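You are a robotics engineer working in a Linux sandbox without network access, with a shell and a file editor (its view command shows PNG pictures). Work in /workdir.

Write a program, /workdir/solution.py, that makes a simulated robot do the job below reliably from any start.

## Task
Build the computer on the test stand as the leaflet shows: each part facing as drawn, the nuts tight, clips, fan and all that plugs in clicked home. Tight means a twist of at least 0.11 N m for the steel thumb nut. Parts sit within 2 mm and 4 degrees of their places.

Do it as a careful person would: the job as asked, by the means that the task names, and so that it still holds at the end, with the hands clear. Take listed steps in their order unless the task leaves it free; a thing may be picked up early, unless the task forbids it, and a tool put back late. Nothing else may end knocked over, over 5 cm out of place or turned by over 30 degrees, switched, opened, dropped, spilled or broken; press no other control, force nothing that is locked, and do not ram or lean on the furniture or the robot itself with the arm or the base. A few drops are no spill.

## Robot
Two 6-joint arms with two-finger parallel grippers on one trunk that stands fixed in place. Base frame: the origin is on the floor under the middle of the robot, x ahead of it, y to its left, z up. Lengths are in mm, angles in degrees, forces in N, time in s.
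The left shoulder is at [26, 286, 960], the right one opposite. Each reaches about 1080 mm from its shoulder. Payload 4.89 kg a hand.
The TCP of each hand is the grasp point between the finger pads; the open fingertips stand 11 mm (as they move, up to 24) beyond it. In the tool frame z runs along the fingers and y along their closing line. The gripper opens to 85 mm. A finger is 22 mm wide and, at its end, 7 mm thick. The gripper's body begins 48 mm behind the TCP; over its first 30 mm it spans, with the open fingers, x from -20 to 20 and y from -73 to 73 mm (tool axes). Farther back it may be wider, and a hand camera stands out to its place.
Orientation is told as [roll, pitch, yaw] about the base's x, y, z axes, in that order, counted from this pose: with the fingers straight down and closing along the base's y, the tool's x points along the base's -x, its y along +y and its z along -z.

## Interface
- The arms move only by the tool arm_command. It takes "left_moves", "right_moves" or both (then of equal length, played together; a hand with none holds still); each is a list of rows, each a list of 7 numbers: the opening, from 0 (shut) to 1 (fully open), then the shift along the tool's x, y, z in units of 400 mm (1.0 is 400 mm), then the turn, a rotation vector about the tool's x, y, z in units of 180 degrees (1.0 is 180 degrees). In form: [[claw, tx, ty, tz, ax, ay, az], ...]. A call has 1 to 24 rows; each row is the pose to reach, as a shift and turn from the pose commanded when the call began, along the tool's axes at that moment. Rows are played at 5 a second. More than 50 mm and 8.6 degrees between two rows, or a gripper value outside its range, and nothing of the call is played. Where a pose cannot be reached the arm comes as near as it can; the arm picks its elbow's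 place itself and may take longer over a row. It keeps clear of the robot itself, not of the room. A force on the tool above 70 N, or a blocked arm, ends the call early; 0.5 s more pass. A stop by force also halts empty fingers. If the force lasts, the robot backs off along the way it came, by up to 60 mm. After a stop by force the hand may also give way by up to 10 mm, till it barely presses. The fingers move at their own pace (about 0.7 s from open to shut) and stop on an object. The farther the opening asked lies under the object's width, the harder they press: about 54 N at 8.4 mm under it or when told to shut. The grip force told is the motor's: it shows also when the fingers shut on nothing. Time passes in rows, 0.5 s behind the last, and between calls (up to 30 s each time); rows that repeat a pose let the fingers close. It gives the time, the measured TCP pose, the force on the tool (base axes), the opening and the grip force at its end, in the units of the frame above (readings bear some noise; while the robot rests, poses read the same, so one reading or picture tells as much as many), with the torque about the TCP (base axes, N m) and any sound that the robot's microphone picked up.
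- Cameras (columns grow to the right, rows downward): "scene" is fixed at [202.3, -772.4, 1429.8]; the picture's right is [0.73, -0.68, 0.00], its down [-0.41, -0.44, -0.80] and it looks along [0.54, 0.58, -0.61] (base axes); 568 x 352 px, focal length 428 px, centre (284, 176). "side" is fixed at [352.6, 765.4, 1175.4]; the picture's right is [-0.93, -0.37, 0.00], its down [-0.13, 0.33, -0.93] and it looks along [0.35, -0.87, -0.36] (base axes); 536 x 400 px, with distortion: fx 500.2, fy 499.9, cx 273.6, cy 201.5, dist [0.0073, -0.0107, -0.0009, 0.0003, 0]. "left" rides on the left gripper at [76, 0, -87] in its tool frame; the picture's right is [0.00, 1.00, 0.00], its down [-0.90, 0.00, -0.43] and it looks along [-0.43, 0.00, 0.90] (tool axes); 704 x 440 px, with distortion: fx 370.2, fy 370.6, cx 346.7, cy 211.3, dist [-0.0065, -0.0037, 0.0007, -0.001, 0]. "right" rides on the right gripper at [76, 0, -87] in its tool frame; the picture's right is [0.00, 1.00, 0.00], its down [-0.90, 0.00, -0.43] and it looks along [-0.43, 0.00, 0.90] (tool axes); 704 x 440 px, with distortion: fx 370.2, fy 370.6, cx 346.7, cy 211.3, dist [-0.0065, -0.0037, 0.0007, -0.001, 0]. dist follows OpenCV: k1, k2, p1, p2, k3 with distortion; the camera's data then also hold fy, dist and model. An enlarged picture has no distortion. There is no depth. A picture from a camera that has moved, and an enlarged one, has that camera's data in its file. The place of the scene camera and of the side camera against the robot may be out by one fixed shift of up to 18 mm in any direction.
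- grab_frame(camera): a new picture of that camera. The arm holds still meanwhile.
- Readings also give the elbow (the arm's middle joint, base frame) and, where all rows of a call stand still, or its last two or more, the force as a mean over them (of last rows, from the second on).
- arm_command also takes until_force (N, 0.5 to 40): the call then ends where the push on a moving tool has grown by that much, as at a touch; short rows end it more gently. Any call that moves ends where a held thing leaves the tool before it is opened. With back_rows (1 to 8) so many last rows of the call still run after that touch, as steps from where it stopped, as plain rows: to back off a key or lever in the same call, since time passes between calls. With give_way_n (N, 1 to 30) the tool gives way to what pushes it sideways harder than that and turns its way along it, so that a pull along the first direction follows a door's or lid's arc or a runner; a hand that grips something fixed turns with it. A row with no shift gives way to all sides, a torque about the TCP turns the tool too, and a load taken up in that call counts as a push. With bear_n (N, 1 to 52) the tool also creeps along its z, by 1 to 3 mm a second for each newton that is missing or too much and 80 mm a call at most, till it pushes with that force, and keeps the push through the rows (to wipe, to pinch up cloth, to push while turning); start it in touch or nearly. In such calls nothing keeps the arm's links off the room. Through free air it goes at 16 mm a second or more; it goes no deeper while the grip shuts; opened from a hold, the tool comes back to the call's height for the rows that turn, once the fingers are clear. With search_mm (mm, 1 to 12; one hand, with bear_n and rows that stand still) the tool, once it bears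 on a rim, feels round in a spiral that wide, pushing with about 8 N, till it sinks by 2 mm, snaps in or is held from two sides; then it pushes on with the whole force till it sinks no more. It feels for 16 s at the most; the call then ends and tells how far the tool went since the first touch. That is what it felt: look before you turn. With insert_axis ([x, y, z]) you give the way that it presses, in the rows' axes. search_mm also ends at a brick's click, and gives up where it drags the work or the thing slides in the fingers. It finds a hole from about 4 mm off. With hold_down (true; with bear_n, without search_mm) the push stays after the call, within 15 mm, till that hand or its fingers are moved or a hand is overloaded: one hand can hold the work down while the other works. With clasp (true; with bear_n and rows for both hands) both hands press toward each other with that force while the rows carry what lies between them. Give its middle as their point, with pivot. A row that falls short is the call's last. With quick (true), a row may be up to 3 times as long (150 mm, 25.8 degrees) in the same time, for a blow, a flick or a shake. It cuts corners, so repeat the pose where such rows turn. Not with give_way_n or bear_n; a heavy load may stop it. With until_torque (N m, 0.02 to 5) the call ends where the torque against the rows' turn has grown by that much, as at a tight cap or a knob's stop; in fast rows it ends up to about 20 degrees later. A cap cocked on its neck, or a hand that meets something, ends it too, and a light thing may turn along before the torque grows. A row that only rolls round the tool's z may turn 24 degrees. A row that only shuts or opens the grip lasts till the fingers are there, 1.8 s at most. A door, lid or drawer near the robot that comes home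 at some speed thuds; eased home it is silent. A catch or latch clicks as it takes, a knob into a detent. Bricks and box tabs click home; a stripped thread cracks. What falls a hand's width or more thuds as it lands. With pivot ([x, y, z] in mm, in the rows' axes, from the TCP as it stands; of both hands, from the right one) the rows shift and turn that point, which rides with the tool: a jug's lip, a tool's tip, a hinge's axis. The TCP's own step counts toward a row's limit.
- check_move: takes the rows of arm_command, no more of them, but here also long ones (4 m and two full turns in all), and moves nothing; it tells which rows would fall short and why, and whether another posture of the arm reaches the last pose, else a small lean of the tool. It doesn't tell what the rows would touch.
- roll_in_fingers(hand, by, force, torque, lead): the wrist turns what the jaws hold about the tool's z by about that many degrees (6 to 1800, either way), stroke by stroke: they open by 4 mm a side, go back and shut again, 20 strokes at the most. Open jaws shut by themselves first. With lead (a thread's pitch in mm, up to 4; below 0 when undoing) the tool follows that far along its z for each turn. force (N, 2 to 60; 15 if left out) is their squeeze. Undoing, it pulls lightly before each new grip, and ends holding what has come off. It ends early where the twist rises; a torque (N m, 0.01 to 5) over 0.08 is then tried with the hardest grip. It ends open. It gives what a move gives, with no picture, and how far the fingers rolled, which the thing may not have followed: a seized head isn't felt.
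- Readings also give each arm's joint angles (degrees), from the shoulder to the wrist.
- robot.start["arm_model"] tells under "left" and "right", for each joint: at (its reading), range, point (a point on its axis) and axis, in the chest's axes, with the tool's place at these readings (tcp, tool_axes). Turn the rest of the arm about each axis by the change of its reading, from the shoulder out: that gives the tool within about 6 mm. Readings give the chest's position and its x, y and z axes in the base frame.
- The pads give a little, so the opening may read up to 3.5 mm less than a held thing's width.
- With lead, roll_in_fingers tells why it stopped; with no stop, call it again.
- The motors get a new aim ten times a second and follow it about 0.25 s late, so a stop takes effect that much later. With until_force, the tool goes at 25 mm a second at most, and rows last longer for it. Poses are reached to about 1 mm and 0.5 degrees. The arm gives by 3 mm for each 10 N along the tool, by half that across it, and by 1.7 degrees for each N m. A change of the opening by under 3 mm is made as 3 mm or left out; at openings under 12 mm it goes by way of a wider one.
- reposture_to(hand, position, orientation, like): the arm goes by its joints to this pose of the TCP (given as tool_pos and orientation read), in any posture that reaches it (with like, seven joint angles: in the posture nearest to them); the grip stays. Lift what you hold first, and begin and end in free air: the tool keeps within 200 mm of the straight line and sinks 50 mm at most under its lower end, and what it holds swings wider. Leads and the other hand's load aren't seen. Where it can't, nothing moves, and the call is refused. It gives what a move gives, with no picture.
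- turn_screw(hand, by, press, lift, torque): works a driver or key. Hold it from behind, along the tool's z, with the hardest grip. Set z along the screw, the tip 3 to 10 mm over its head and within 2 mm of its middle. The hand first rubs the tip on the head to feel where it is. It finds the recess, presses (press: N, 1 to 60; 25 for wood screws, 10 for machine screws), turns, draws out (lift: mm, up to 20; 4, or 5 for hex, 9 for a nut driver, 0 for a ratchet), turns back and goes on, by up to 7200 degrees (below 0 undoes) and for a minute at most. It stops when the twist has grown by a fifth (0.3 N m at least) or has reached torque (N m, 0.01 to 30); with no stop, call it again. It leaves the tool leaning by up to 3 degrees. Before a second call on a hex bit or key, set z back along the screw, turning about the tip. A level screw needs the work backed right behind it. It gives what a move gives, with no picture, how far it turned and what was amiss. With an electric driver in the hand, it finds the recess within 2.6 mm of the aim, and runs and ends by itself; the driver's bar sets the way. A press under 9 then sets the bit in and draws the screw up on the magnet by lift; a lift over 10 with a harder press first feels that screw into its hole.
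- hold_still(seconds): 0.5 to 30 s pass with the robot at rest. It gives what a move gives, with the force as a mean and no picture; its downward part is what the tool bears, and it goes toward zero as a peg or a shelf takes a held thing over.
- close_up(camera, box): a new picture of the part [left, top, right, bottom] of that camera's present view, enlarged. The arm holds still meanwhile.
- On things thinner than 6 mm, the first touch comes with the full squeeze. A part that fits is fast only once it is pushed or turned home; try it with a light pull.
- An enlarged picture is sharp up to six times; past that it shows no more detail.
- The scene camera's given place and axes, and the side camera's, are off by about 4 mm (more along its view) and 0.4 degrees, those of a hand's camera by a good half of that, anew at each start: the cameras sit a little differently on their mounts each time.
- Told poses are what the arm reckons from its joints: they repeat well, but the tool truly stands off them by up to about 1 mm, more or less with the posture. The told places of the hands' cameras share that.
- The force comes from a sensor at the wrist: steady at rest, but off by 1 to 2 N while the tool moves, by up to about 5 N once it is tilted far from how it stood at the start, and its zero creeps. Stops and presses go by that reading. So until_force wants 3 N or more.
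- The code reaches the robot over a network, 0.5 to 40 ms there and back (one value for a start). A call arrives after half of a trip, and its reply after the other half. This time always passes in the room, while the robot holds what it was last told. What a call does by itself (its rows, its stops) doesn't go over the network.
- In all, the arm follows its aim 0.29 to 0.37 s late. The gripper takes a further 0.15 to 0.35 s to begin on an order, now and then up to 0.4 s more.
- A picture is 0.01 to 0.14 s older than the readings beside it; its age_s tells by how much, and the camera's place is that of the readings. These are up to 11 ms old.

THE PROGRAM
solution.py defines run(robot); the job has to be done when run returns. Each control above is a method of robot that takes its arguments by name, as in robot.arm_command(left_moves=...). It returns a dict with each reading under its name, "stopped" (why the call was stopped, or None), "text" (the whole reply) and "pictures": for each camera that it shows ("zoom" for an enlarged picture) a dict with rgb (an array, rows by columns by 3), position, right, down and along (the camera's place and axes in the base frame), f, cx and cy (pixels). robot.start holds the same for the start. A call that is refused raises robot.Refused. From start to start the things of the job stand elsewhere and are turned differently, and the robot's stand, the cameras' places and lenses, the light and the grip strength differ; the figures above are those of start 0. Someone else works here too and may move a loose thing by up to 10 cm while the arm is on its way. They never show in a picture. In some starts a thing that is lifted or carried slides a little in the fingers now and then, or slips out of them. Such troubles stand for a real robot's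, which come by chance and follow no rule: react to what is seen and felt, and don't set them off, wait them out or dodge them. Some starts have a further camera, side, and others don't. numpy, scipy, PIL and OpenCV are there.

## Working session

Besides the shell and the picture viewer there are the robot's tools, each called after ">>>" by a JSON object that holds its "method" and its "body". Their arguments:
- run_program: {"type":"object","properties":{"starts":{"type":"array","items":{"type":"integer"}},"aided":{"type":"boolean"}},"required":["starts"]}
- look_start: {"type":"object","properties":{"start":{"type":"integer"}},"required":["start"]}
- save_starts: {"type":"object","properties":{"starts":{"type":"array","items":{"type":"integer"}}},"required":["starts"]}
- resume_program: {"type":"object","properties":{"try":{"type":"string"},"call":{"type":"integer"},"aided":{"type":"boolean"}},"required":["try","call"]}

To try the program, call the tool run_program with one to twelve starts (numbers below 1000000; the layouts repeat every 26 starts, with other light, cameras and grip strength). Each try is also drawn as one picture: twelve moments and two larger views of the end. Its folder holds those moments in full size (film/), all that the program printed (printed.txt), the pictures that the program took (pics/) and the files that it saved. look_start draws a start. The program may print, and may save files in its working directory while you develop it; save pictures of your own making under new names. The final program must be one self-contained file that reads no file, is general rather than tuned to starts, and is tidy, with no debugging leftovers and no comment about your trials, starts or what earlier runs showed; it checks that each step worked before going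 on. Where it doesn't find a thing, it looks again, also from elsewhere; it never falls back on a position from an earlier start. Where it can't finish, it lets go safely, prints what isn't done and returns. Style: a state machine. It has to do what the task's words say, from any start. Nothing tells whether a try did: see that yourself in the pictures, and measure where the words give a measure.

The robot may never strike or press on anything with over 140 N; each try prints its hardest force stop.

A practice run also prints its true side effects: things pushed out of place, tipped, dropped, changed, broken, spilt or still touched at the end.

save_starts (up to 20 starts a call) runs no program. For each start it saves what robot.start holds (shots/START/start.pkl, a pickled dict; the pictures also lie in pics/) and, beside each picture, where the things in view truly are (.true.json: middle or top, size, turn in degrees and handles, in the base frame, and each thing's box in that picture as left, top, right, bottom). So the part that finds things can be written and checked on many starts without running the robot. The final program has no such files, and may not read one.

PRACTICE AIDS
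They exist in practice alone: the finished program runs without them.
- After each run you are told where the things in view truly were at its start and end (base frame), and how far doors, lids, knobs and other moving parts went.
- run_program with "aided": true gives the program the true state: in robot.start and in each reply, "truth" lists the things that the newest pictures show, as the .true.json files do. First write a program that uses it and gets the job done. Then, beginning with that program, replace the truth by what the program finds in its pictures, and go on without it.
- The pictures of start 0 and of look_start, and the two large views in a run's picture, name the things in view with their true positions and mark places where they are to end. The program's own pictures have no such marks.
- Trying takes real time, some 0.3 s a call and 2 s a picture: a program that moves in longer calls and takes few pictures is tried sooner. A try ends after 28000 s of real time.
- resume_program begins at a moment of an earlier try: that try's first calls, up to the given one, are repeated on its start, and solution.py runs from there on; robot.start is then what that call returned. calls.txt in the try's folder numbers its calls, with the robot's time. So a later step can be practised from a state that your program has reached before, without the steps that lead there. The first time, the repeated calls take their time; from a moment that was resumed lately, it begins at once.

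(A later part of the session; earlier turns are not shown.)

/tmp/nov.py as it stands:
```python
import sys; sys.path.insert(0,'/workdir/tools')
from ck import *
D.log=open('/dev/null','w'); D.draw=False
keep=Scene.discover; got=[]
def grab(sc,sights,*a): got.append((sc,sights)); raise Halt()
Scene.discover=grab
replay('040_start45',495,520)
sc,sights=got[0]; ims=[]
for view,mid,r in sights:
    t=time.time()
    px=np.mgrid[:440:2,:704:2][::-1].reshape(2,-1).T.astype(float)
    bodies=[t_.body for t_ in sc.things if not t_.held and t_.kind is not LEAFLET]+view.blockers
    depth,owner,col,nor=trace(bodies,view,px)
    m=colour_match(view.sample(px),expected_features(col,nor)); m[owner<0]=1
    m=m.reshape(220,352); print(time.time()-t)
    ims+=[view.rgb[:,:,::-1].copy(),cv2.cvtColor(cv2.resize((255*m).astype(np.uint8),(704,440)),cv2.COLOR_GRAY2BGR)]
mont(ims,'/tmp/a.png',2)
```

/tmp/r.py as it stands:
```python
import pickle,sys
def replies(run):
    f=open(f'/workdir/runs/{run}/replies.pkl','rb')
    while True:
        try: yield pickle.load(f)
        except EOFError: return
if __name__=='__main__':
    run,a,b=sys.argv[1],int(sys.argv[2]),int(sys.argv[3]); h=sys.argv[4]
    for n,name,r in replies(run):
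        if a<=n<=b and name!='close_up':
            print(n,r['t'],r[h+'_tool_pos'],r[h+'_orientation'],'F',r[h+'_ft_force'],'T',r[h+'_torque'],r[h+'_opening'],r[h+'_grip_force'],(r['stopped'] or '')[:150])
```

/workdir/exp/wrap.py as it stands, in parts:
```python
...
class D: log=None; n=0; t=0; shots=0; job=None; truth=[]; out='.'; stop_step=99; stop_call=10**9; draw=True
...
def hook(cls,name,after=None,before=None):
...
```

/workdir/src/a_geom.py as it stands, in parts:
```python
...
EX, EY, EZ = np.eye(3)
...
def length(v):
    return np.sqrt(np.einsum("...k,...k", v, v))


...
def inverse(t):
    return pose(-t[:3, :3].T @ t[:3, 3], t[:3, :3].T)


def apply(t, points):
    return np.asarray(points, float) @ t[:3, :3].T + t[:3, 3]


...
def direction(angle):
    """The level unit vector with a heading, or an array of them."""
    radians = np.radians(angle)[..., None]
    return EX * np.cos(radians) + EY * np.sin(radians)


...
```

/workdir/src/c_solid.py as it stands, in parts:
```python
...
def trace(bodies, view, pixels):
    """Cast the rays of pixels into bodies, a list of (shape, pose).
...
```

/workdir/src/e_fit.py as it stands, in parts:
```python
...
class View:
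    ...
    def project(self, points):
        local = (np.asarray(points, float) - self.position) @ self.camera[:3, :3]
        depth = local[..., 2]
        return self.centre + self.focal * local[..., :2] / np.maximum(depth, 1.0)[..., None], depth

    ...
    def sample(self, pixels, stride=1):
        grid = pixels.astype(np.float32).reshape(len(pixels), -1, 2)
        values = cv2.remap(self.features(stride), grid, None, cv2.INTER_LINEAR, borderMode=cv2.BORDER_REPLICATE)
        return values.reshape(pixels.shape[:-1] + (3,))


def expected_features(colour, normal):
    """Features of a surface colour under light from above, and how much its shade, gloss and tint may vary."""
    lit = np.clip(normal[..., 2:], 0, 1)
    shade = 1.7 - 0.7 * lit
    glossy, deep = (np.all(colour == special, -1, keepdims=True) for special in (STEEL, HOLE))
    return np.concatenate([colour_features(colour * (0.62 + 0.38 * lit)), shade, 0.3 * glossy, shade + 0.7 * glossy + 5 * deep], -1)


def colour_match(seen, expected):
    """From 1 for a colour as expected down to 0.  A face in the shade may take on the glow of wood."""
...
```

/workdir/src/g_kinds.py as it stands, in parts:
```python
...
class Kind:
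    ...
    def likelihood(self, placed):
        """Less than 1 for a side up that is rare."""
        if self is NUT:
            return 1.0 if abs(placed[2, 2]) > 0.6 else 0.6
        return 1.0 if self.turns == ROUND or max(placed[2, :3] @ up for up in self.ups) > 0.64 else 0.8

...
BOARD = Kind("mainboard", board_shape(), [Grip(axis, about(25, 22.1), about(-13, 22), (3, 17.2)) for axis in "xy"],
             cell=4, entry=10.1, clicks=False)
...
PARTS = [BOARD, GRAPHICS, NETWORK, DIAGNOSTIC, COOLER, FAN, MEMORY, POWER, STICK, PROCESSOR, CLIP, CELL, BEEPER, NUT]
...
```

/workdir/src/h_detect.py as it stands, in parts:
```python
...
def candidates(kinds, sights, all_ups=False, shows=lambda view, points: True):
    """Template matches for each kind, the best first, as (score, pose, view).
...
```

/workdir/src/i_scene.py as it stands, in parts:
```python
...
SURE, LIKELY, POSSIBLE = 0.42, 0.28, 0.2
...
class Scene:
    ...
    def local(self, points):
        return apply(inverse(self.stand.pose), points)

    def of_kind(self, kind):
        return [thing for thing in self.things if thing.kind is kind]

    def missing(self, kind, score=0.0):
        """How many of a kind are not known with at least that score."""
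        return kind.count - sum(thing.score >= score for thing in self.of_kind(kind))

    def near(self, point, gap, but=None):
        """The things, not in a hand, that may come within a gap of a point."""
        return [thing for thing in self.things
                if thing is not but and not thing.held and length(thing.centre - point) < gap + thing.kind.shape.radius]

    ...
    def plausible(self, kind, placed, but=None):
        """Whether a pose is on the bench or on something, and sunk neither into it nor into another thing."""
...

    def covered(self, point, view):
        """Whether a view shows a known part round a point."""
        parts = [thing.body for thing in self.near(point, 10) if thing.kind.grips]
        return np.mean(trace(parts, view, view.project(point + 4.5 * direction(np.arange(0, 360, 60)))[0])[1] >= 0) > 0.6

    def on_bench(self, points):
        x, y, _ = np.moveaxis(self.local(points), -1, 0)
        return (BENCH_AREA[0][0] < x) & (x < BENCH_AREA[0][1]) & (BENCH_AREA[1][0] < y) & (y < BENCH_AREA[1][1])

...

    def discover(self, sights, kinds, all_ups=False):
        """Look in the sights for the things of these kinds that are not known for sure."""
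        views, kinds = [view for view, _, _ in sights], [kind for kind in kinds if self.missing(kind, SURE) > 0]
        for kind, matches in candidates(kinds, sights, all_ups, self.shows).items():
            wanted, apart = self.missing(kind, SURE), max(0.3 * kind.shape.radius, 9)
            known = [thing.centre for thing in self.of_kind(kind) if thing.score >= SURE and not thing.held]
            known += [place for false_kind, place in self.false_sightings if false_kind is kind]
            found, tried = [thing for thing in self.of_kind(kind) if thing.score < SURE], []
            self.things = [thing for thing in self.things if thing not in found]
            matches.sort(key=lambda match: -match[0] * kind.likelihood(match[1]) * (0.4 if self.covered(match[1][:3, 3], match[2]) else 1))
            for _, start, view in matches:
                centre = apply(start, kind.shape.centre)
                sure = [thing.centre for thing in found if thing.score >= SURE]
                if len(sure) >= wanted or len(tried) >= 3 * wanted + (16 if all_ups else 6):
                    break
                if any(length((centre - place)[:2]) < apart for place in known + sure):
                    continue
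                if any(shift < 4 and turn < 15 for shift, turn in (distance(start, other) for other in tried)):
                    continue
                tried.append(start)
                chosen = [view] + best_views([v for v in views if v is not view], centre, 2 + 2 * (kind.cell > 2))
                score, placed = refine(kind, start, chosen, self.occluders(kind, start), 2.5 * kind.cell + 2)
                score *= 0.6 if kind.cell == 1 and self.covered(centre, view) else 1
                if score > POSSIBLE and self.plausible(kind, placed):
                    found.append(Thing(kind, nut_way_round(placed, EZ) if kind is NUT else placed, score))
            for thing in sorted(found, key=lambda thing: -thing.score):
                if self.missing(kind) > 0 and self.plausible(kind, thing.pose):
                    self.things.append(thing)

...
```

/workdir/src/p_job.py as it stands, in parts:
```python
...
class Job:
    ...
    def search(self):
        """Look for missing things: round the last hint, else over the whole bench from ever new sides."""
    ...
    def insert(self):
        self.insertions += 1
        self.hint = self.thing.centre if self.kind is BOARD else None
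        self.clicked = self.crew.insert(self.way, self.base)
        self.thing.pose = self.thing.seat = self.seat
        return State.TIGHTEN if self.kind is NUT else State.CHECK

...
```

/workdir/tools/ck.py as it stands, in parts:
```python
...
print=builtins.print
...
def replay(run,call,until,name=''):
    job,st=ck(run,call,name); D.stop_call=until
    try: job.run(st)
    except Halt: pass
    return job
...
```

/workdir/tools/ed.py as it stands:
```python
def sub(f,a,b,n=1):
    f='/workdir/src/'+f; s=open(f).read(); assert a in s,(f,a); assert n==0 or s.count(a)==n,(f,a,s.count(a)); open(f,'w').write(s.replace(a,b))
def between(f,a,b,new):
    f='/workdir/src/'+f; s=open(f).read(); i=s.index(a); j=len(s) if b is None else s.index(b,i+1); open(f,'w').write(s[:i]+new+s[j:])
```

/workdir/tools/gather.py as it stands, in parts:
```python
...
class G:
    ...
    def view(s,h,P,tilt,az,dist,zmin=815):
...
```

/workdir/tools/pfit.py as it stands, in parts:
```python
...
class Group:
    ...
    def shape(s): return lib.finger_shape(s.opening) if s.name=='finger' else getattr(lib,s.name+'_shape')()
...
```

View /tmp/a.png

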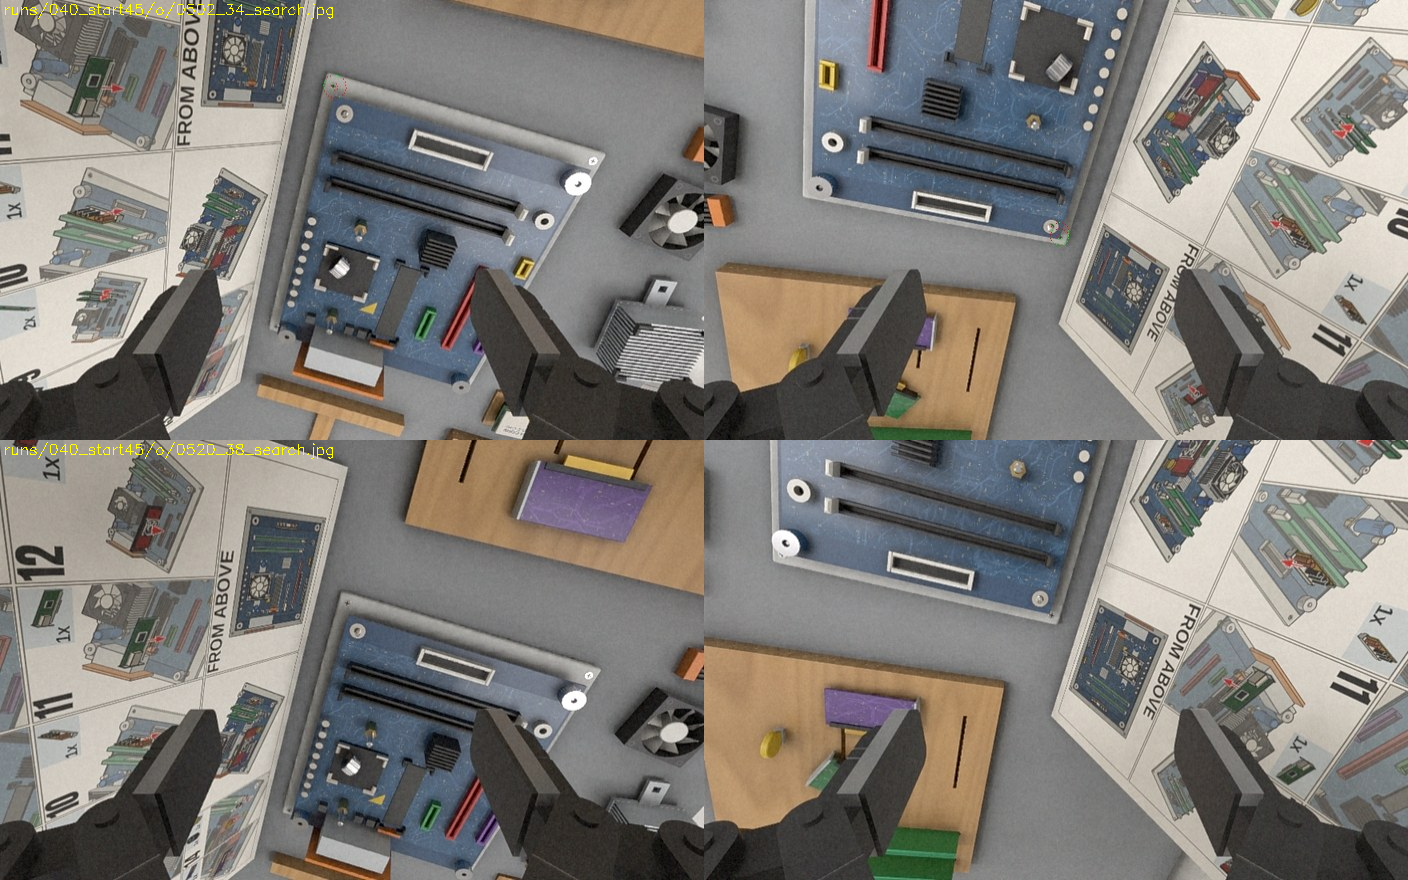

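```bash
cd /workdir/tools; export OMP_NUM_THREADS=1; sed -i 's/view.sample(px)/view.sample(px.reshape(220,352,2)).reshape(-1,3)/' /tmp/nov.py; python /tmp/nov.py
```

```text
insert: the right arm was stopped: stopped in row 18 (right hand): the held thing left the tool; the commanded pose is now the measured one
0.1297593116760254
0.1119089126586914
```

View /tmp/a.png

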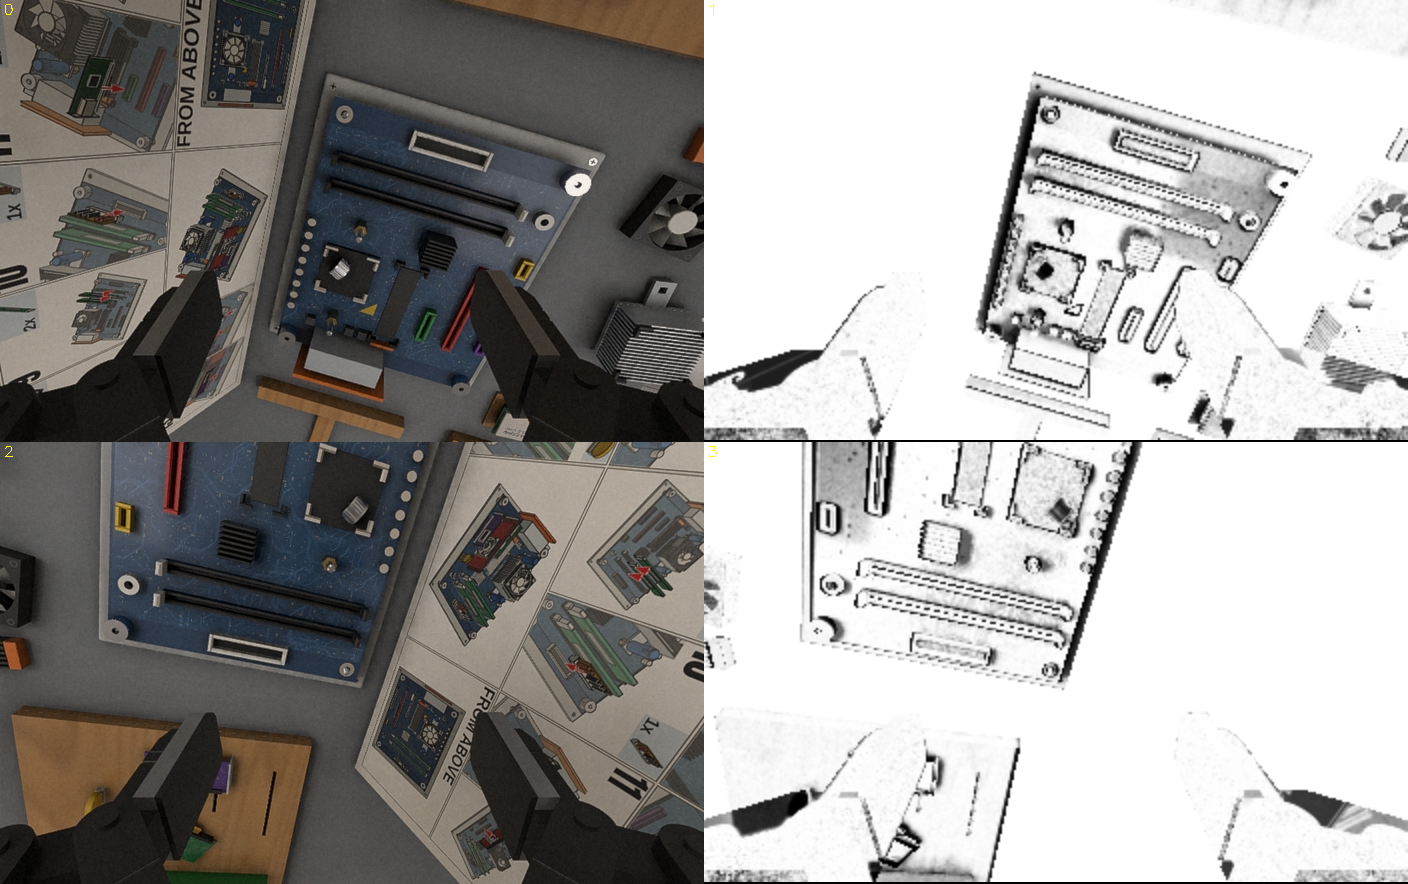

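```bash
cd /workdir; cp -r src old/src_ctx13a; cat > /tmp/e.py <<'EOF'
import sys; sys.path.insert(0,'tools')
from ed import *
between('i_scene.py','    def covered(self, point, view):','    def on_bench(self, points):','''    def covered(self, point, view):
        """Whether a view shows known parts round a point: they hide it, or their colours are what is seen there."""
        pixels, distances = view.project(point + 4.5 * direction(np.arange(0, 360, 60)))
        depth, owner, colour, normal = trace([thing.body for thing in self.near(point, 10) if thing.kind.grips], view, pixels)
        explained = colour_match(view.sample(pixels), expected_features(colour, normal)) > 0.55
        return np.mean((owner >= 0) & (explained | (depth < distances - 3))) > 0.6

''')
sub('i_scene.py','''    def discover(self, sights, kinds, all_ups=False):
        """Look in the sights for the things of these kinds that are not known for sure."""
        views, kinds = [view for view, _, _ in sights], [kind for kind in kinds if self.missing(kind, SURE) > 0]
        for kind, matches in candidates(kinds, sights, all_ups, self.shows).items():
''','''    def _candidates(self, kinds, sights, all_ups):
        """Template matches on the bench and, for what may have fallen, on the mainboard."""
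        found = candidates(kinds, sights, all_ups, self.shows)
        for board in self.of_kind(BOARD) * all_ups:
            radius = BOARD.shape.radius
            raised = [(view, apply(board.pose, 2 * EZ), radius) for view, middle, reach in sights if length(middle - board.centre) < reach + radius]
            on_board = candidates([kind for kind in kinds if kind in PARTS[1:]], raised, True,
                                  lambda view, points: np.all(np.abs(apply(inverse(board.pose), points)) < BOARD.shape.high + 5, -1))
            found = {kind: matches + on_board.get(kind, []) for kind, matches in found.items()}
        return found

    def discover(self, sights, kinds, all_ups=False):
        """Look in the sights for the things of these kinds that are not known for sure."""
        views, kinds = [view for view, _, _ in sights], [kind for kind in kinds if self.missing(kind, SURE) > 0]
        for kind, matches in self._candidates(kinds, sights, all_ups).items():
''')
sub('i_scene.py','''            matches.sort(key=lambda match: -match[0] * kind.likelihood(match[1]) * (0.4 if self.covered(match[1][:3, 3], match[2]) else 1))
''','''            matches.sort(key=lambda match: -match[0] * kind.likelihood(match[1])
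                         * (0.4 if self.covered(apply(match[1], kind.shape.centre), match[2]) else 1))
''')
EOF
python /tmp/e.py; cd tools; export OMP_NUM_THREADS=1; cat > /tmp/t.py <<'EOF'
import sys; sys.path.insert(0,'/workdir/tools')
from ck import *
def a_ref(r,x,kind,start,views,others,reach,*a):
    sc=D.job.scene; print('   refine',kind.name,np.round(sc.local(apply(start,kind.shape.centre))),'->',round(float(r[0]),2),np.round(sc.local(apply(r[1],kind.shape.centre))),round(float(r[1][2,2]),2),sc.covered(apply(start,kind.shape.centre),views[0]),sc.plausible(kind,r[1]))
hook(globals(),'refine',a_ref)
D.draw=False
replay('040_start45',495,502)
EOF
python /tmp/t.py | cut -c1-170
```

```text
[495] CARRY thumb nut step 4 t=0 cpu=1 
[495] INSERT thumb nut step 4 t=0 cpu=1 r3/t10/w16 in part [-1.4  0.  27.3][180.  10. 180.]
insert: the right arm was stopped: stopped in row 18 (right hand): the held thing left the tool; the commanded pose is now the measured one
[496] RECOVER thumb nut step 4 t=1249 cpu=1 
[497] SEARCH  step 4 t=1251 cpu=1 
[502]   discovered [('thumb nut', 0.45, [-13, 57, 34])] missing []
[502] CHOOSE  step 4 t=1261 cpu=2 
```

```bash
cd /workdir; python /tmp/r.py 040_start43 356 670 left | awk 'NR%16<2 || NR>296' | cut -c1-135 | tr -d ',' | head -60
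```

```text
356 868.5 [947.9 -16.6 788.8] [-0.3 -18.8 -10.1] F [1.4 -0.2 -0.5] T [-0.01 0.18 0.0] 14.8 19.3 
371 907.4 [947.6 -16.1 788.9] [-0.3 -19.1 -39.9] F [2.4 -1.9 -0.6] T [-0.06 0.15 -0.07] 15.6 20.0 
372 910.9 [947.6 -16.4 789.0] [-0.3 -18.9 -10.1] F [-0.5 -2.5 -0.3] T [0.08 0.2 0.02] 14.8 18.4 
387 950.9 [947.2 -16.3 789.0] [0.0 -18.9 -40.3] F [1.9 -0.2 -0.4] T [0.05 0.21 -0.03] 15.6 19.2 
388 954.7 [947.3 -16.6 789.5] [-0.4 -18.9 -10.2] F [2.1 -0.9 -0.7] T [0.1 0.24 0.02] 14.8 18.5 
403 994.0 [947.3 -15.9 789.4] [-0.2 -19.1 -40.3] F [4.8 -2.5 0.3] T [-0.05 0.16 -0.05] 14.8 15.0 
404 997.7 [946.8 -16.4 789.2] [-0.5 -18.9 -10.1] F [1.6 -3.2 -0.4] T [0.03 0.23 0.02] 15.6 18.1 
419 1038.4 [947.7 -16.4 789.0] [0.0 -19.1 -40.2] F [1.2 -0.3 0.3] T [0.03 0.22 -0.02] 16.1 68.8 
420 1041.8 [947.9 -16.7 789.1] [-0.1 -19.1 -10.1] F [1.4 -1.9 0.5] T [0.05 0.27 0.0] 15.1 14.5 
435 1080.6 [947.3 -16.1 788.7] [0.2 -19.1 -40.4] F [1.7 -0.4 0.0] T [0.1 0.24 -0.03] 15.1 17.3 
436 1084.0 [947.2 -16.5 789.0] [-0.1 -19.1 -10.1] F [1.4 -2.5 0.5] T [0.11 0.28 0.05] 15.1 14.2 
451 1127.8 [947.4 -16.2 789.5] [-0.2 -19.0 -39.7] F [1.1 -0.6 0.0] T [0.04 0.23 0.02] 14.8 14.7 
452 1131.4 [947.3 -16.7 789.4] [0.2 -19.2 -9.9] F [2.2 -2.2 0.6] T [0.12 0.28 0.05] 16.1 17.7 
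467 1172.5 [947.3 -16.3 789.0] [-0.1 -19.3 -39.6] F [1.8 -0.5 0.2] T [0.13 0.23 0.05] 14.8 15.6 
468 1176.1 [946.5 -16.4 789.7] [-0.2 -19.1 -9.8] F [1.8 -3.4 0.8] T [0.05 0.33 0.01] 16.1 17.5 
483 1218.3 [946.8 -15.8 789.2] [0.0 -19.0 -39.6] F [2.2 -0.5 0.5] T [0.07 0.24 -0.03] 14.8 15.2 
484 1221.7 [946.4 -16.5 789.4] [0.0 -19.2 -9.5] F [1.2 -2.9 1.2] T [0.1 0.35 0.03] 16.1 17.9 
499 1262.1 [946.8 -15.6 789.2] [-0.1 -19.0 -39.6] F [2.5 -1.1 0.5] T [0.12 0.37 -0.01] 14.8 13.9 
500 1265.8 [946.4 -16.4 789.3] [-0.2 -19.1 -9.9] F [1.9 -4.0 0.2] T [0.11 0.3 0.05] 16.1 17.9 
515 1306.4 [947.7 -16.5 789.5] [-0.1 -19.1 -39.9] F [1.2 -2.4 0.3] T [0.06 0.36 0.02] 14.8 14.1 
516 1310.0 [947.7 -16.7 789.2] [-0.2 -19.0 -10.0] F [2.3 -2.6 0.3] T [0.03 0.35 0.01] 16.1 17.4 
531 1350.9 [947.5 -16.0 789.2] [-0.1 -19.0 -40.0] F [0.7 -1.3 -0.2] T [-0.01 0.23 0.0] 14.8 13.6 
532 1354.3 [946.7 -16.5 789.7] [0.1 -19.1 -9.9] F [0.1 -3.2 -0.2] T [0.13 0.23 0.06] 16.1 17.6 
547 1395.6 [947.0 -15.9 789.0] [-0.1 -19.0 -40.0] F [1.4 -0.5 0.9] T [0.02 0.18 0.02] 14.8 15.2 
548 1399.2 [946.6 -16.5 789.4] [-0.2 -19.0 -10.1] F [2.1 -3.2 0.7] T [-0.05 0.33 -0.02] 16.1 17.5 
563 1440.3 [948.3 -16.9 788.8] [0.0 -19.0 -39.9] F [4.0 -3.4 0.0] T [-0.1 0.3 -0.04] 14.8 13.4 
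564 1444.0 [948.2 -16.9 789.1] [0.4 -19.1 -10.2] F [1.9 -4.0 0.0] T [0.08 0.28 0.04] 16.1 17.6 
579 1484.6 [471.9 425.2 1213.3] [0.2 -12.0 19.8] F [2.1 -1.2 -0.4] T [0.17 0.27 0.04] 85.3 0.0 
580 1490.1 [472.0 425.2 1213.3] [0.2 -12.0 19.8] F [2.4 -0.5 0.3] T [0.08 0.32 0.03] 85.3 0.2 
598 1533.0 [947.5 -16.5 789.3] [0.1 -19.1 -39.9] F [3.1 0.0 0.4] T [0.07 0.37 -0.1] 14.8 14.7 
599 1536.5 [947.2 -16.8 789.2] [0.2 -19.2 -9.9] F [2.0 0.1 0.0] T [0.15 0.2 0.04] 16.1 18.1 
614 1578.0 [947.2 -16.2 788.7] [0.0 -19.1 -39.8] F [3.7 2.5 0.1] T [0.06 0.29 -0.02] 14.8 15.0 
615 1581.7 [947.3 -16.8 788.8] [0.0 -19.1 -9.7] F [1.5 -2.4 0.1] T [0.09 0.24 0.04] 16.1 18.4 
630 1624.0 [947.1 -16.0 789.1] [0.0 -19.1 -39.8] F [2.8 0.8 0.7] T [0.09 0.25 -0.04] 14.8 14.9 
631 1627.6 [947.0 -16.6 789.1] [-0.1 -19.1 -9.9] F [1.3 -2.5 -0.1] T [0.11 0.21 0.04] 16.1 17.7 
646 1668.5 [947.0 -15.9 789.0] [0.0 -19.0 -39.9] F [2.4 -0.2 -0.3] T [-0.01 0.17 -0.04] 14.8 15.3 
647 1672.1 [946.0 -16.5 789.2] [-0.1 -19.1 -9.8] F [1.6 -3.4 0.3] T [0.08 0.27 0.05] 16.1 18.1 
655 1694.5 [945.8 -16.3 788.7] [-0.1 -19.1 -9.9] F [1.7 -3.4 0.5] T [0.07 0.2 0.04] 16.1 17.6 
656 1696.6 [946.6 -15.5 788.8] [-0.1 -19.3 -39.6] F [3.1 -0.8 0.0] T [0.02 0.36 -0.08] 14.8 13.9 
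657 1700.3 [945.9 -16.4 789.2] [0.1 -19.4 -9.9] F [1.8 -3.3 0.5] T [0.06 0.3 0.03] 16.1 18.1 
658 1702.4 [946.7 -15.5 789.1] [0.0 -19.1 -39.7] F [2.4 -0.1 0.6] T [0.06 0.35 -0.04] 14.8 15.5 
659 1706.0 [946.5 -16.3 788.7] [-0.2 -19.2 -9.9] F [1.5 -3.4 0.3] T [0.07 0.25 0.04] 16.1 17.3 
660 1708.1 [946.5 -15.5 788.8] [-0.1 -19.1 -39.7] F [2.0 -0.5 0.0] T [0.0 0.2 -0.05] 14.8 14.1 
661 1711.8 [945.6 -16.4 788.9] [-0.2 -19.2 -9.8] F [2.1 -3.8 0.1] T [0.12 0.29 0.03] 16.1 17.4 
662 1713.2 [948.0 -16.5 788.8] [0.0 -18.9 -22.9] F [2.2 -1.8 0.1] T [0.13 0.36 -0.11] 16.1 20.7 stopped in row 5 (left hand): t
663 1716.7 [947.7 -16.7 788.9] [0.2 -19.1 -9.6] F [1.9 -2.7 0.2] T [0.18 0.26 0.11] 15.6 69.1 
664 1718.3 [947.7 -16.7 788.9] [0.2 -19.1 -15.8] F [2.2 -0.6 -0.5] T [0.05 0.27 -0.09] 15.6 69.0 stopped in row 4 (left hand): 
665 1721.5 [947.9 -16.7 789.1] [0.0 -19.1 -9.5] F [2.3 -2.5 0.1] T [0.17 0.25 0.13] 15.6 68.8 
666 1723.2 [947.8 -16.6 789.1] [-0.1 -19.2 -15.9] F [2.3 -1.2 -0.2] T [0.1 0.28 0.06] 15.1 68.7 stopped in row 4 (left hand): t
667 1725.0 [947.8 -16.6 789.1] [-0.1 -19.2 -15.8] F [2.3 -1.2 -0.6] T [0.17 0.27 0.01] 20.8 0.0 
668 1727.3 [935.0 -12.8 827.2] [-0.1 -19.2 -15.8] F [2.5 -1.0 -0.3] T [0.15 0.3 0.0] 20.8 0.0 
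670 1731.1 [650.1 42.5 841.0] [-7.1 -8.7 -74.0] F [2.0 0.6 0.2] T [-0.08 0.28 -0.06] 85.3 0.0 
```

```bash
cd /workdir; tools/lg 040_start40 692 830 120 | head -14; python /tmp/r.py 040_start40 560 760 left | awk 'NR%20<2' | cut -c1-135 | tr -d ','; grep -h -B1 -A7 "strokes left 20" runs/040_start{34,36,37,39,41,44,45,46}/log.txt | grep -E "strokes left|stroke [0-9]+ .*0.12" | cut -c1-80
```

```text
[692]   stroke 1 {'until_torque': 0.3} False short 2 op 0.0
[802]   stroke 55 {'until_torque': 0.12} True short 37 op 15.1
[804]   stroke 1 {'until_torque': 0.3} True short 38 op 15.1
[806]   stroke 1 {'until_torque': 0.3} True short 29 op 15.1
[808] CHECK thumb nut step 2 t=2351 cpu=73 
[809]   register [ 0.3 -0.7  1. ] [-0.   0.1 -0.1]
[809]   seat error [0.3 0.7 0.7]
[809] >> thumb nut fitted
[809] CHOOSE  step 3 t=2351 cpu=73 
[809] LOCATE thumb nut step 3 t=2351 cpu=73 
[815]   relocate thumb nut False 0.84 [-104.7 -242.2   -0.4][ 1.7 -2.  78.6] moved [0. 0. 0.] err [-33.2  27.5   0.5] ti
[815] SEARCH  step 3 t=2368 cpu=74 
[819]   discovered [('thumb nut', 0.88, [-78, -208, 5])] missing []
[819] CHOOSE  step 3 t=2376 cpu=75 
560 1504.7 [950.5 -15.4 789.3] [0.0 -23.3 -4.6] F [-0.6 4.1 -0.3] T [-0.2 -0.3 -0.03] 15.5 18.2 
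582 1563.5 [949.6 -15.9 790.1] [0.0 -23.2 -4.8] F [-1.7 1.9 0.1] T [-0.25 -0.28 -0.11] 20.9 0.1 
583 1565.8 [949.7 -15.7 790.5] [0.3 -22.8 -4.9] F [-1.4 1.7 -0.1] T [-0.18 -0.27 -0.07] 15.5 17.0 
602 1629.9 [952.9 -20.0 792.3] [0.0 -23.7 -44.8] F [10.0 -7.2 2.7] T [-0.59 -0.5 -0.04] 11.9 5.4 
603 1634.8 [950.8 -15.4 789.0] [0.3 -22.8 -4.8] F [-1.1 2.1 0.1] T [-0.21 -0.29 -0.05] 15.5 17.9 
622 1702.8 [951.0 -17.5 789.0] [0.2 -22.9 -44.8] F [-0.7 1.7 1.1] T [-0.22 -0.26 0.03] 14.8 15.9 
623 1707.1 [951.5 -15.7 789.1] [0.4 -22.8 -4.9] F [-0.7 4.3 -0.2] T [-0.17 -0.33 -0.1] 15.1 18.6 
642 1775.4 [953.1 -19.8 793.0] [-0.2 -23.8 -44.9] F [8.0 -9.9 3.1] T [-0.66 -0.52 0.01] 11.5 4.2 
643 1780.3 [951.0 -15.6 790.5] [0.1 -22.6 -4.8] F [-1.7 0.9 0.3] T [-0.15 -0.32 -0.03] 15.5 18.3 
662 1840.2 [951.9 -18.6 790.8] [-0.1 -23.4 -45.0] F [4.2 -4.3 1.1] T [-0.38 -0.47 0.0] 14.8 16.9 
663 1844.5 [950.5 -15.3 789.7] [0.2 -22.7 -4.9] F [-1.7 2.2 0.3] T [-0.26 -0.28 -0.07] 15.5 17.7 
682 1905.5 [953.2 -19.7 792.6] [-0.1 -23.6 -44.9] F [10.0 -8.6 2.8] T [-0.57 -0.48 -0.01] 11.9 5.9 
683 1910.4 [951.0 -15.5 789.8] [0.1 -22.7 -4.8] F [-1.4 1.1 0.1] T [-0.11 -0.32 -0.01] 15.5 18.6 
702 1979.1 [951.4 -18.1 790.7] [0.1 -23.6 -44.9] F [4.2 -3.0 0.4] T [-0.42 -0.34 -0.03] 14.8 15.9 
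703 1983.5 [949.7 -15.5 789.7] [-0.1 -23.2 -4.9] F [-1.6 1.8 -0.2] T [-0.27 -0.38 -0.05] 15.5 21.4 
722 2052.3 [951.7 -18.5 790.4] [0.0 -23.5 -44.8] F [3.7 -2.4 0.1] T [-0.39 -0.38 -0.04] 14.8 16.7 
723 2056.8 [951.2 -15.4 789.7] [-0.1 -22.9 -4.7] F [-1.1 2.2 0.4] T [-0.14 -0.2 -0.04] 15.5 16.9 
742 2125.9 [953.2 -20.0 791.6] [-0.1 -23.9 -45.0] F [8.8 -8.0 2.2] T [-0.48 -0.5 -0.01] 12.2 6.8 
743 2130.8 [951.3 -15.5 788.8] [0.0 -23.1 -4.9] F [-1.0 1.5 -0.3] T [-0.1 -0.29 -0.06] 15.1 17.7 
[279]   strokes left 20.7 40 tilt 23
[386]   stroke 51 {'until_torque': 0.12} True short 28 op 15.2
[256]   strokes left 20.7 40 tilt 23
[360]   stroke 50 {'until_torque': 0.12} True short 23 op 15.1
[250]   strokes left 20.7 40 tilt 23
[286]   stroke 15 {'until_torque': 0.12} True short 32 op 15.2
[368]   stroke 40 {'until_torque': 0.12} True short 2 op 4.8
[252]   strokes left 20.7 40 tilt 23
[316]   stroke 30 {'until_torque': 0.12} True short 39 op 14.9
[366]   stroke 24 {'until_torque': 0.12} True short 13 op 15.2
[291]   strokes left 20.7 40 tilt 23
[329]   stroke 17 {'until_torque': 0.12} True short 40 op 14.8
[395]   stroke 32 {'until_torque': 0.12} True short 1 op 15.6
[267]   strokes left 20.7 40 tilt 23
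[317]   stroke 23 {'until_torque': 0.12} True short 39 op 15.1
[375]   stroke 28 {'until_torque': 0.12} True short 0 op 15.1
[302]   strokes left 20.7 40 tilt 23
[342]   stroke 18 {'until_torque': 0.12} True short 40 op 14.9
[406]   stroke 31 {'until_torque': 0.12} True short 1 op 15.5
[258]   strokes left 20.7 40 tilt 23
[360]   stroke 49 {'until_torque': 0.12} True short 1 op 22.0
```

```bash
cd /workdir; cat > /tmp/snap.py <<'EOF'
import glob,re,collections,sys
S=collections.defaultdict(list)
for d in sorted(sum([glob.glob(f'/workdir/runs/{p}_start*') for p in sys.argv[1:]],[])):
    L=open(d+'/log.txt').read().splitlines(); st=None; last=0; snap=False
    for l in L:
        m=re.match(r'\[(\d+)\] (INSERT|PRESS|CHECK|RECOVER) (.*) step',l)
        if m:
            if st and last: S[st[1]].append(('p' if st[0]=='PRESS' else '')+f'{last:.0f}'+('' if snap else '!'))
            st=(m[2],m[3]) if m[2] in('INSERT','PRESS') else None; last=0; snap=False
        if 'heard: snap' in l or 'heard: click' in l: snap=True
        m=re.search(r' at \[.*F \[\s*\S+\s+\S+\s+([-\d.]+)',l)
        if m and not snap: last=max(last,float(m[1]))
for k,v in S.items():
    if k not in('thumb nut','mainboard','processor','cooler'): print(k,' '.join(v))
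EOF
python /tmp/snap.py 037 040
```

```text
storage stick 14 9 25 14 20 21 14 20 13 21 22 8 14 24 14
cooler clip 14 22 19 13 22 21 21 12 20 21 21 11 9 20 22 16 19 15 6 13 18 16 14 18 19 14 12 21 20 12
fan 20 14 22 28 20 14 28 28 14 24 15 22 15 32 22
memory module 31 49! p49 20 27 23 24 31 22 19 29 41 35 28 41 47! p47 30 30 47! p27 p55! p55! 49! p54! p54! p55! 41 45 14! 15! 50! p39 p57! p57! 14! 15! 15! 37 20 50! p47 p56! p56! 50! p47 42 29 43 44 31 43 30 21
power module 22 18 16 22 13 10 12 14 15 15 22 18 14 21
network card 36 37 37 44! p38 35 29 30 41 42 42 35 38 39 46! p39
graphics card 33 48! p37 28 34 26 28 27 27 29 26 28 43 28 32
diagnostic card 13 9 15 9 12 14 23 8 8 22 13 14 8 23
coin cell 9 11 14 14 13 11 15 14
beeper 12 8 10 9 8 18 7
```

```bash
cd /workdir; grep -h "grips True" runs/0{36,37,39,40}_start*/log.txt | awk '$5<9{k=$5; if(!(k in mn)||$4<mn[k])mn[k]=$4; if($4>mx[k])mx[k]=$4; n[k]++} END{for(k in n)print k,n[k],mn[k],mx[k]}' | sort -n; tools/lg 040_start46 895 935 170 | grep -v register | head -30; tools/lg 040_start34 945 975 170 | grep -v register | head -20
```

```text
2.0 2 2.0 2.0
4.4 32 4.7 5.3
6.1 26 5.9 6.5
6.4 67 6.0 6.5
8.0 8 7.9 8.1
[895]   seat error [ 0.1 -0.   0.2]
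[895] >> network card fitted
[895] CHOOSE  step 15 t=2131 cpu=84 
[895] LOCATE graphics card step 15 t=2131 cpu=84 
[901]   relocate graphics card True 0.74 [354.9 252.5  12.3][ 90.3   0.5 -41.8] moved [-0.5  0.9  1.8] err [-0.4 -0.3  0.7] tilt 90
[901]   way_to_seat r25/t50/w57 in part [44.5 12.6 28.7][-90.  -0. 130.] 1.0s
[901] PICK graphics card step 15 t=2147 cpu=86 
[904]   pregrasp [ 0.5 -0.5  0. ] open 71.4
[908]   feel {'until_force': 6} False [-0.   0.4  0.5] F [-0.8 -0.2 -1.2]
[909]   grips True 58.0 57.4
[910]   grips True 58.0 57.4
[910]   way_over l9/t44/w13 in part [-3.9 -5.5 52.5][180. -10.   0.] 0.2s
[910] PASS_OVER graphics card step 15 t=2168 cpu=86 
[913] >> pass_over: there is no clear way for the left arm
[914]   way_over l9/t44/w13 in part [-3.9 -5.5 52.5][180. -10.   0.] 0.2s
[914] PASS_OVER graphics card step 15 t=2183 cpu=86 
[915] >> pass_over: there is no clear way for the left arm
[916]   way_over l9/t44/w13 in part [-3.9 -5.5 52.5][180. -10.   0.] 0.1s
[916] PASS_OVER graphics card step 15 t=2187 cpu=87 
[917] >> pass_over: there is no clear way for the left arm
[918]   way_over l9/t44/w13 in part [-3.9 -5.5 52.5][180. -10.   0.] 0.1s
[918] PASS_OVER graphics card step 15 t=2190 cpu=87 
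[919] >> pass_over: there is no clear way for the left arm
[920] PUT_DOWN graphics card step 15 t=2194 cpu=87 r145/t49/w57 in part [44.5 12.6 28.7][-90.  -0. 130.]
[923]   feel {'until_force': 4.0} True [0.3 0.1 7.6] F [ 1.  -0.7  0.9]
[926] CHOOSE graphics card step 15 t=2211 cpu=87 
[926] LOCATE graphics card step 15 t=2211 cpu=87 
[930]   relocate graphics card True 0.72 [  -1.5 -207.4   11.7][ 89.8   0.2 179.9] moved [ 1.1 -1.  -0.5] err [ 0.6 -0.3  0.3] tilt 90
[930]   way_to_seat l18/t10/w57 in part [ 2.4 13.4 28.7][-90.  -0. 170.] 0.7s
[930] PICK graphics card step 15 t=2220 cpu=88 
[947]   feel {'until_force': 6} False [-0.2 -0.1  0. ] F [ 0.1 -0.8 -0.2]
[948]   grips True 12.0 12.5
[949]   grips True 12.0 12.5
[949]   way_over r19/t44/w12 in part [-2.5  0.  37.2][180.   0. 180.] 0.3s
[949] PASS_OVER beeper step 17 t=2249 cpu=88 
[953]   held 2 0.79 change in tool [-0.  -0.  -0.3] [-0.3 -5.   1.7]
[953]   pregrasp [-3.1  3.  -0.6] open 26.5
[955]   feel {'until_force': 6} False [ 0.2 -0.2  1.1] F [-0.4  1.   1.4]
[956]   grips False 23.2 12.5
[958] >> pass_over: the fingers did not shut on the part as planned
[961]   way_over NONE 0.3s
[961] PUT_DOWN beeper step 17 t=2279 cpu=90 l32/t8/w12 in part [-21.3   0.1   1.2][-161.2   84.7 -161.4]
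[964]   feel {'until_force': 4.0} True [-0.1 -0.2  6.6] F [ 0.4 -0.7  1.3]
[967] CHOOSE beeper step 17 t=2297 cpu=90 
[967] LOCATE beeper step 17 t=2297 cpu=90 
[973]   relocate beeper True 0.88 [  18.9 -140.7    7. ][-95.7  63.1 177. ] moved [ 1.7 -6.4  0.6] err 
[973]   way_to_seat l25/t63/w12 in part [16.8  0.  30.8][180. -30. 180.] 0.2s
[973] PICK beeper step 17 t=2314 cpu=91 
```

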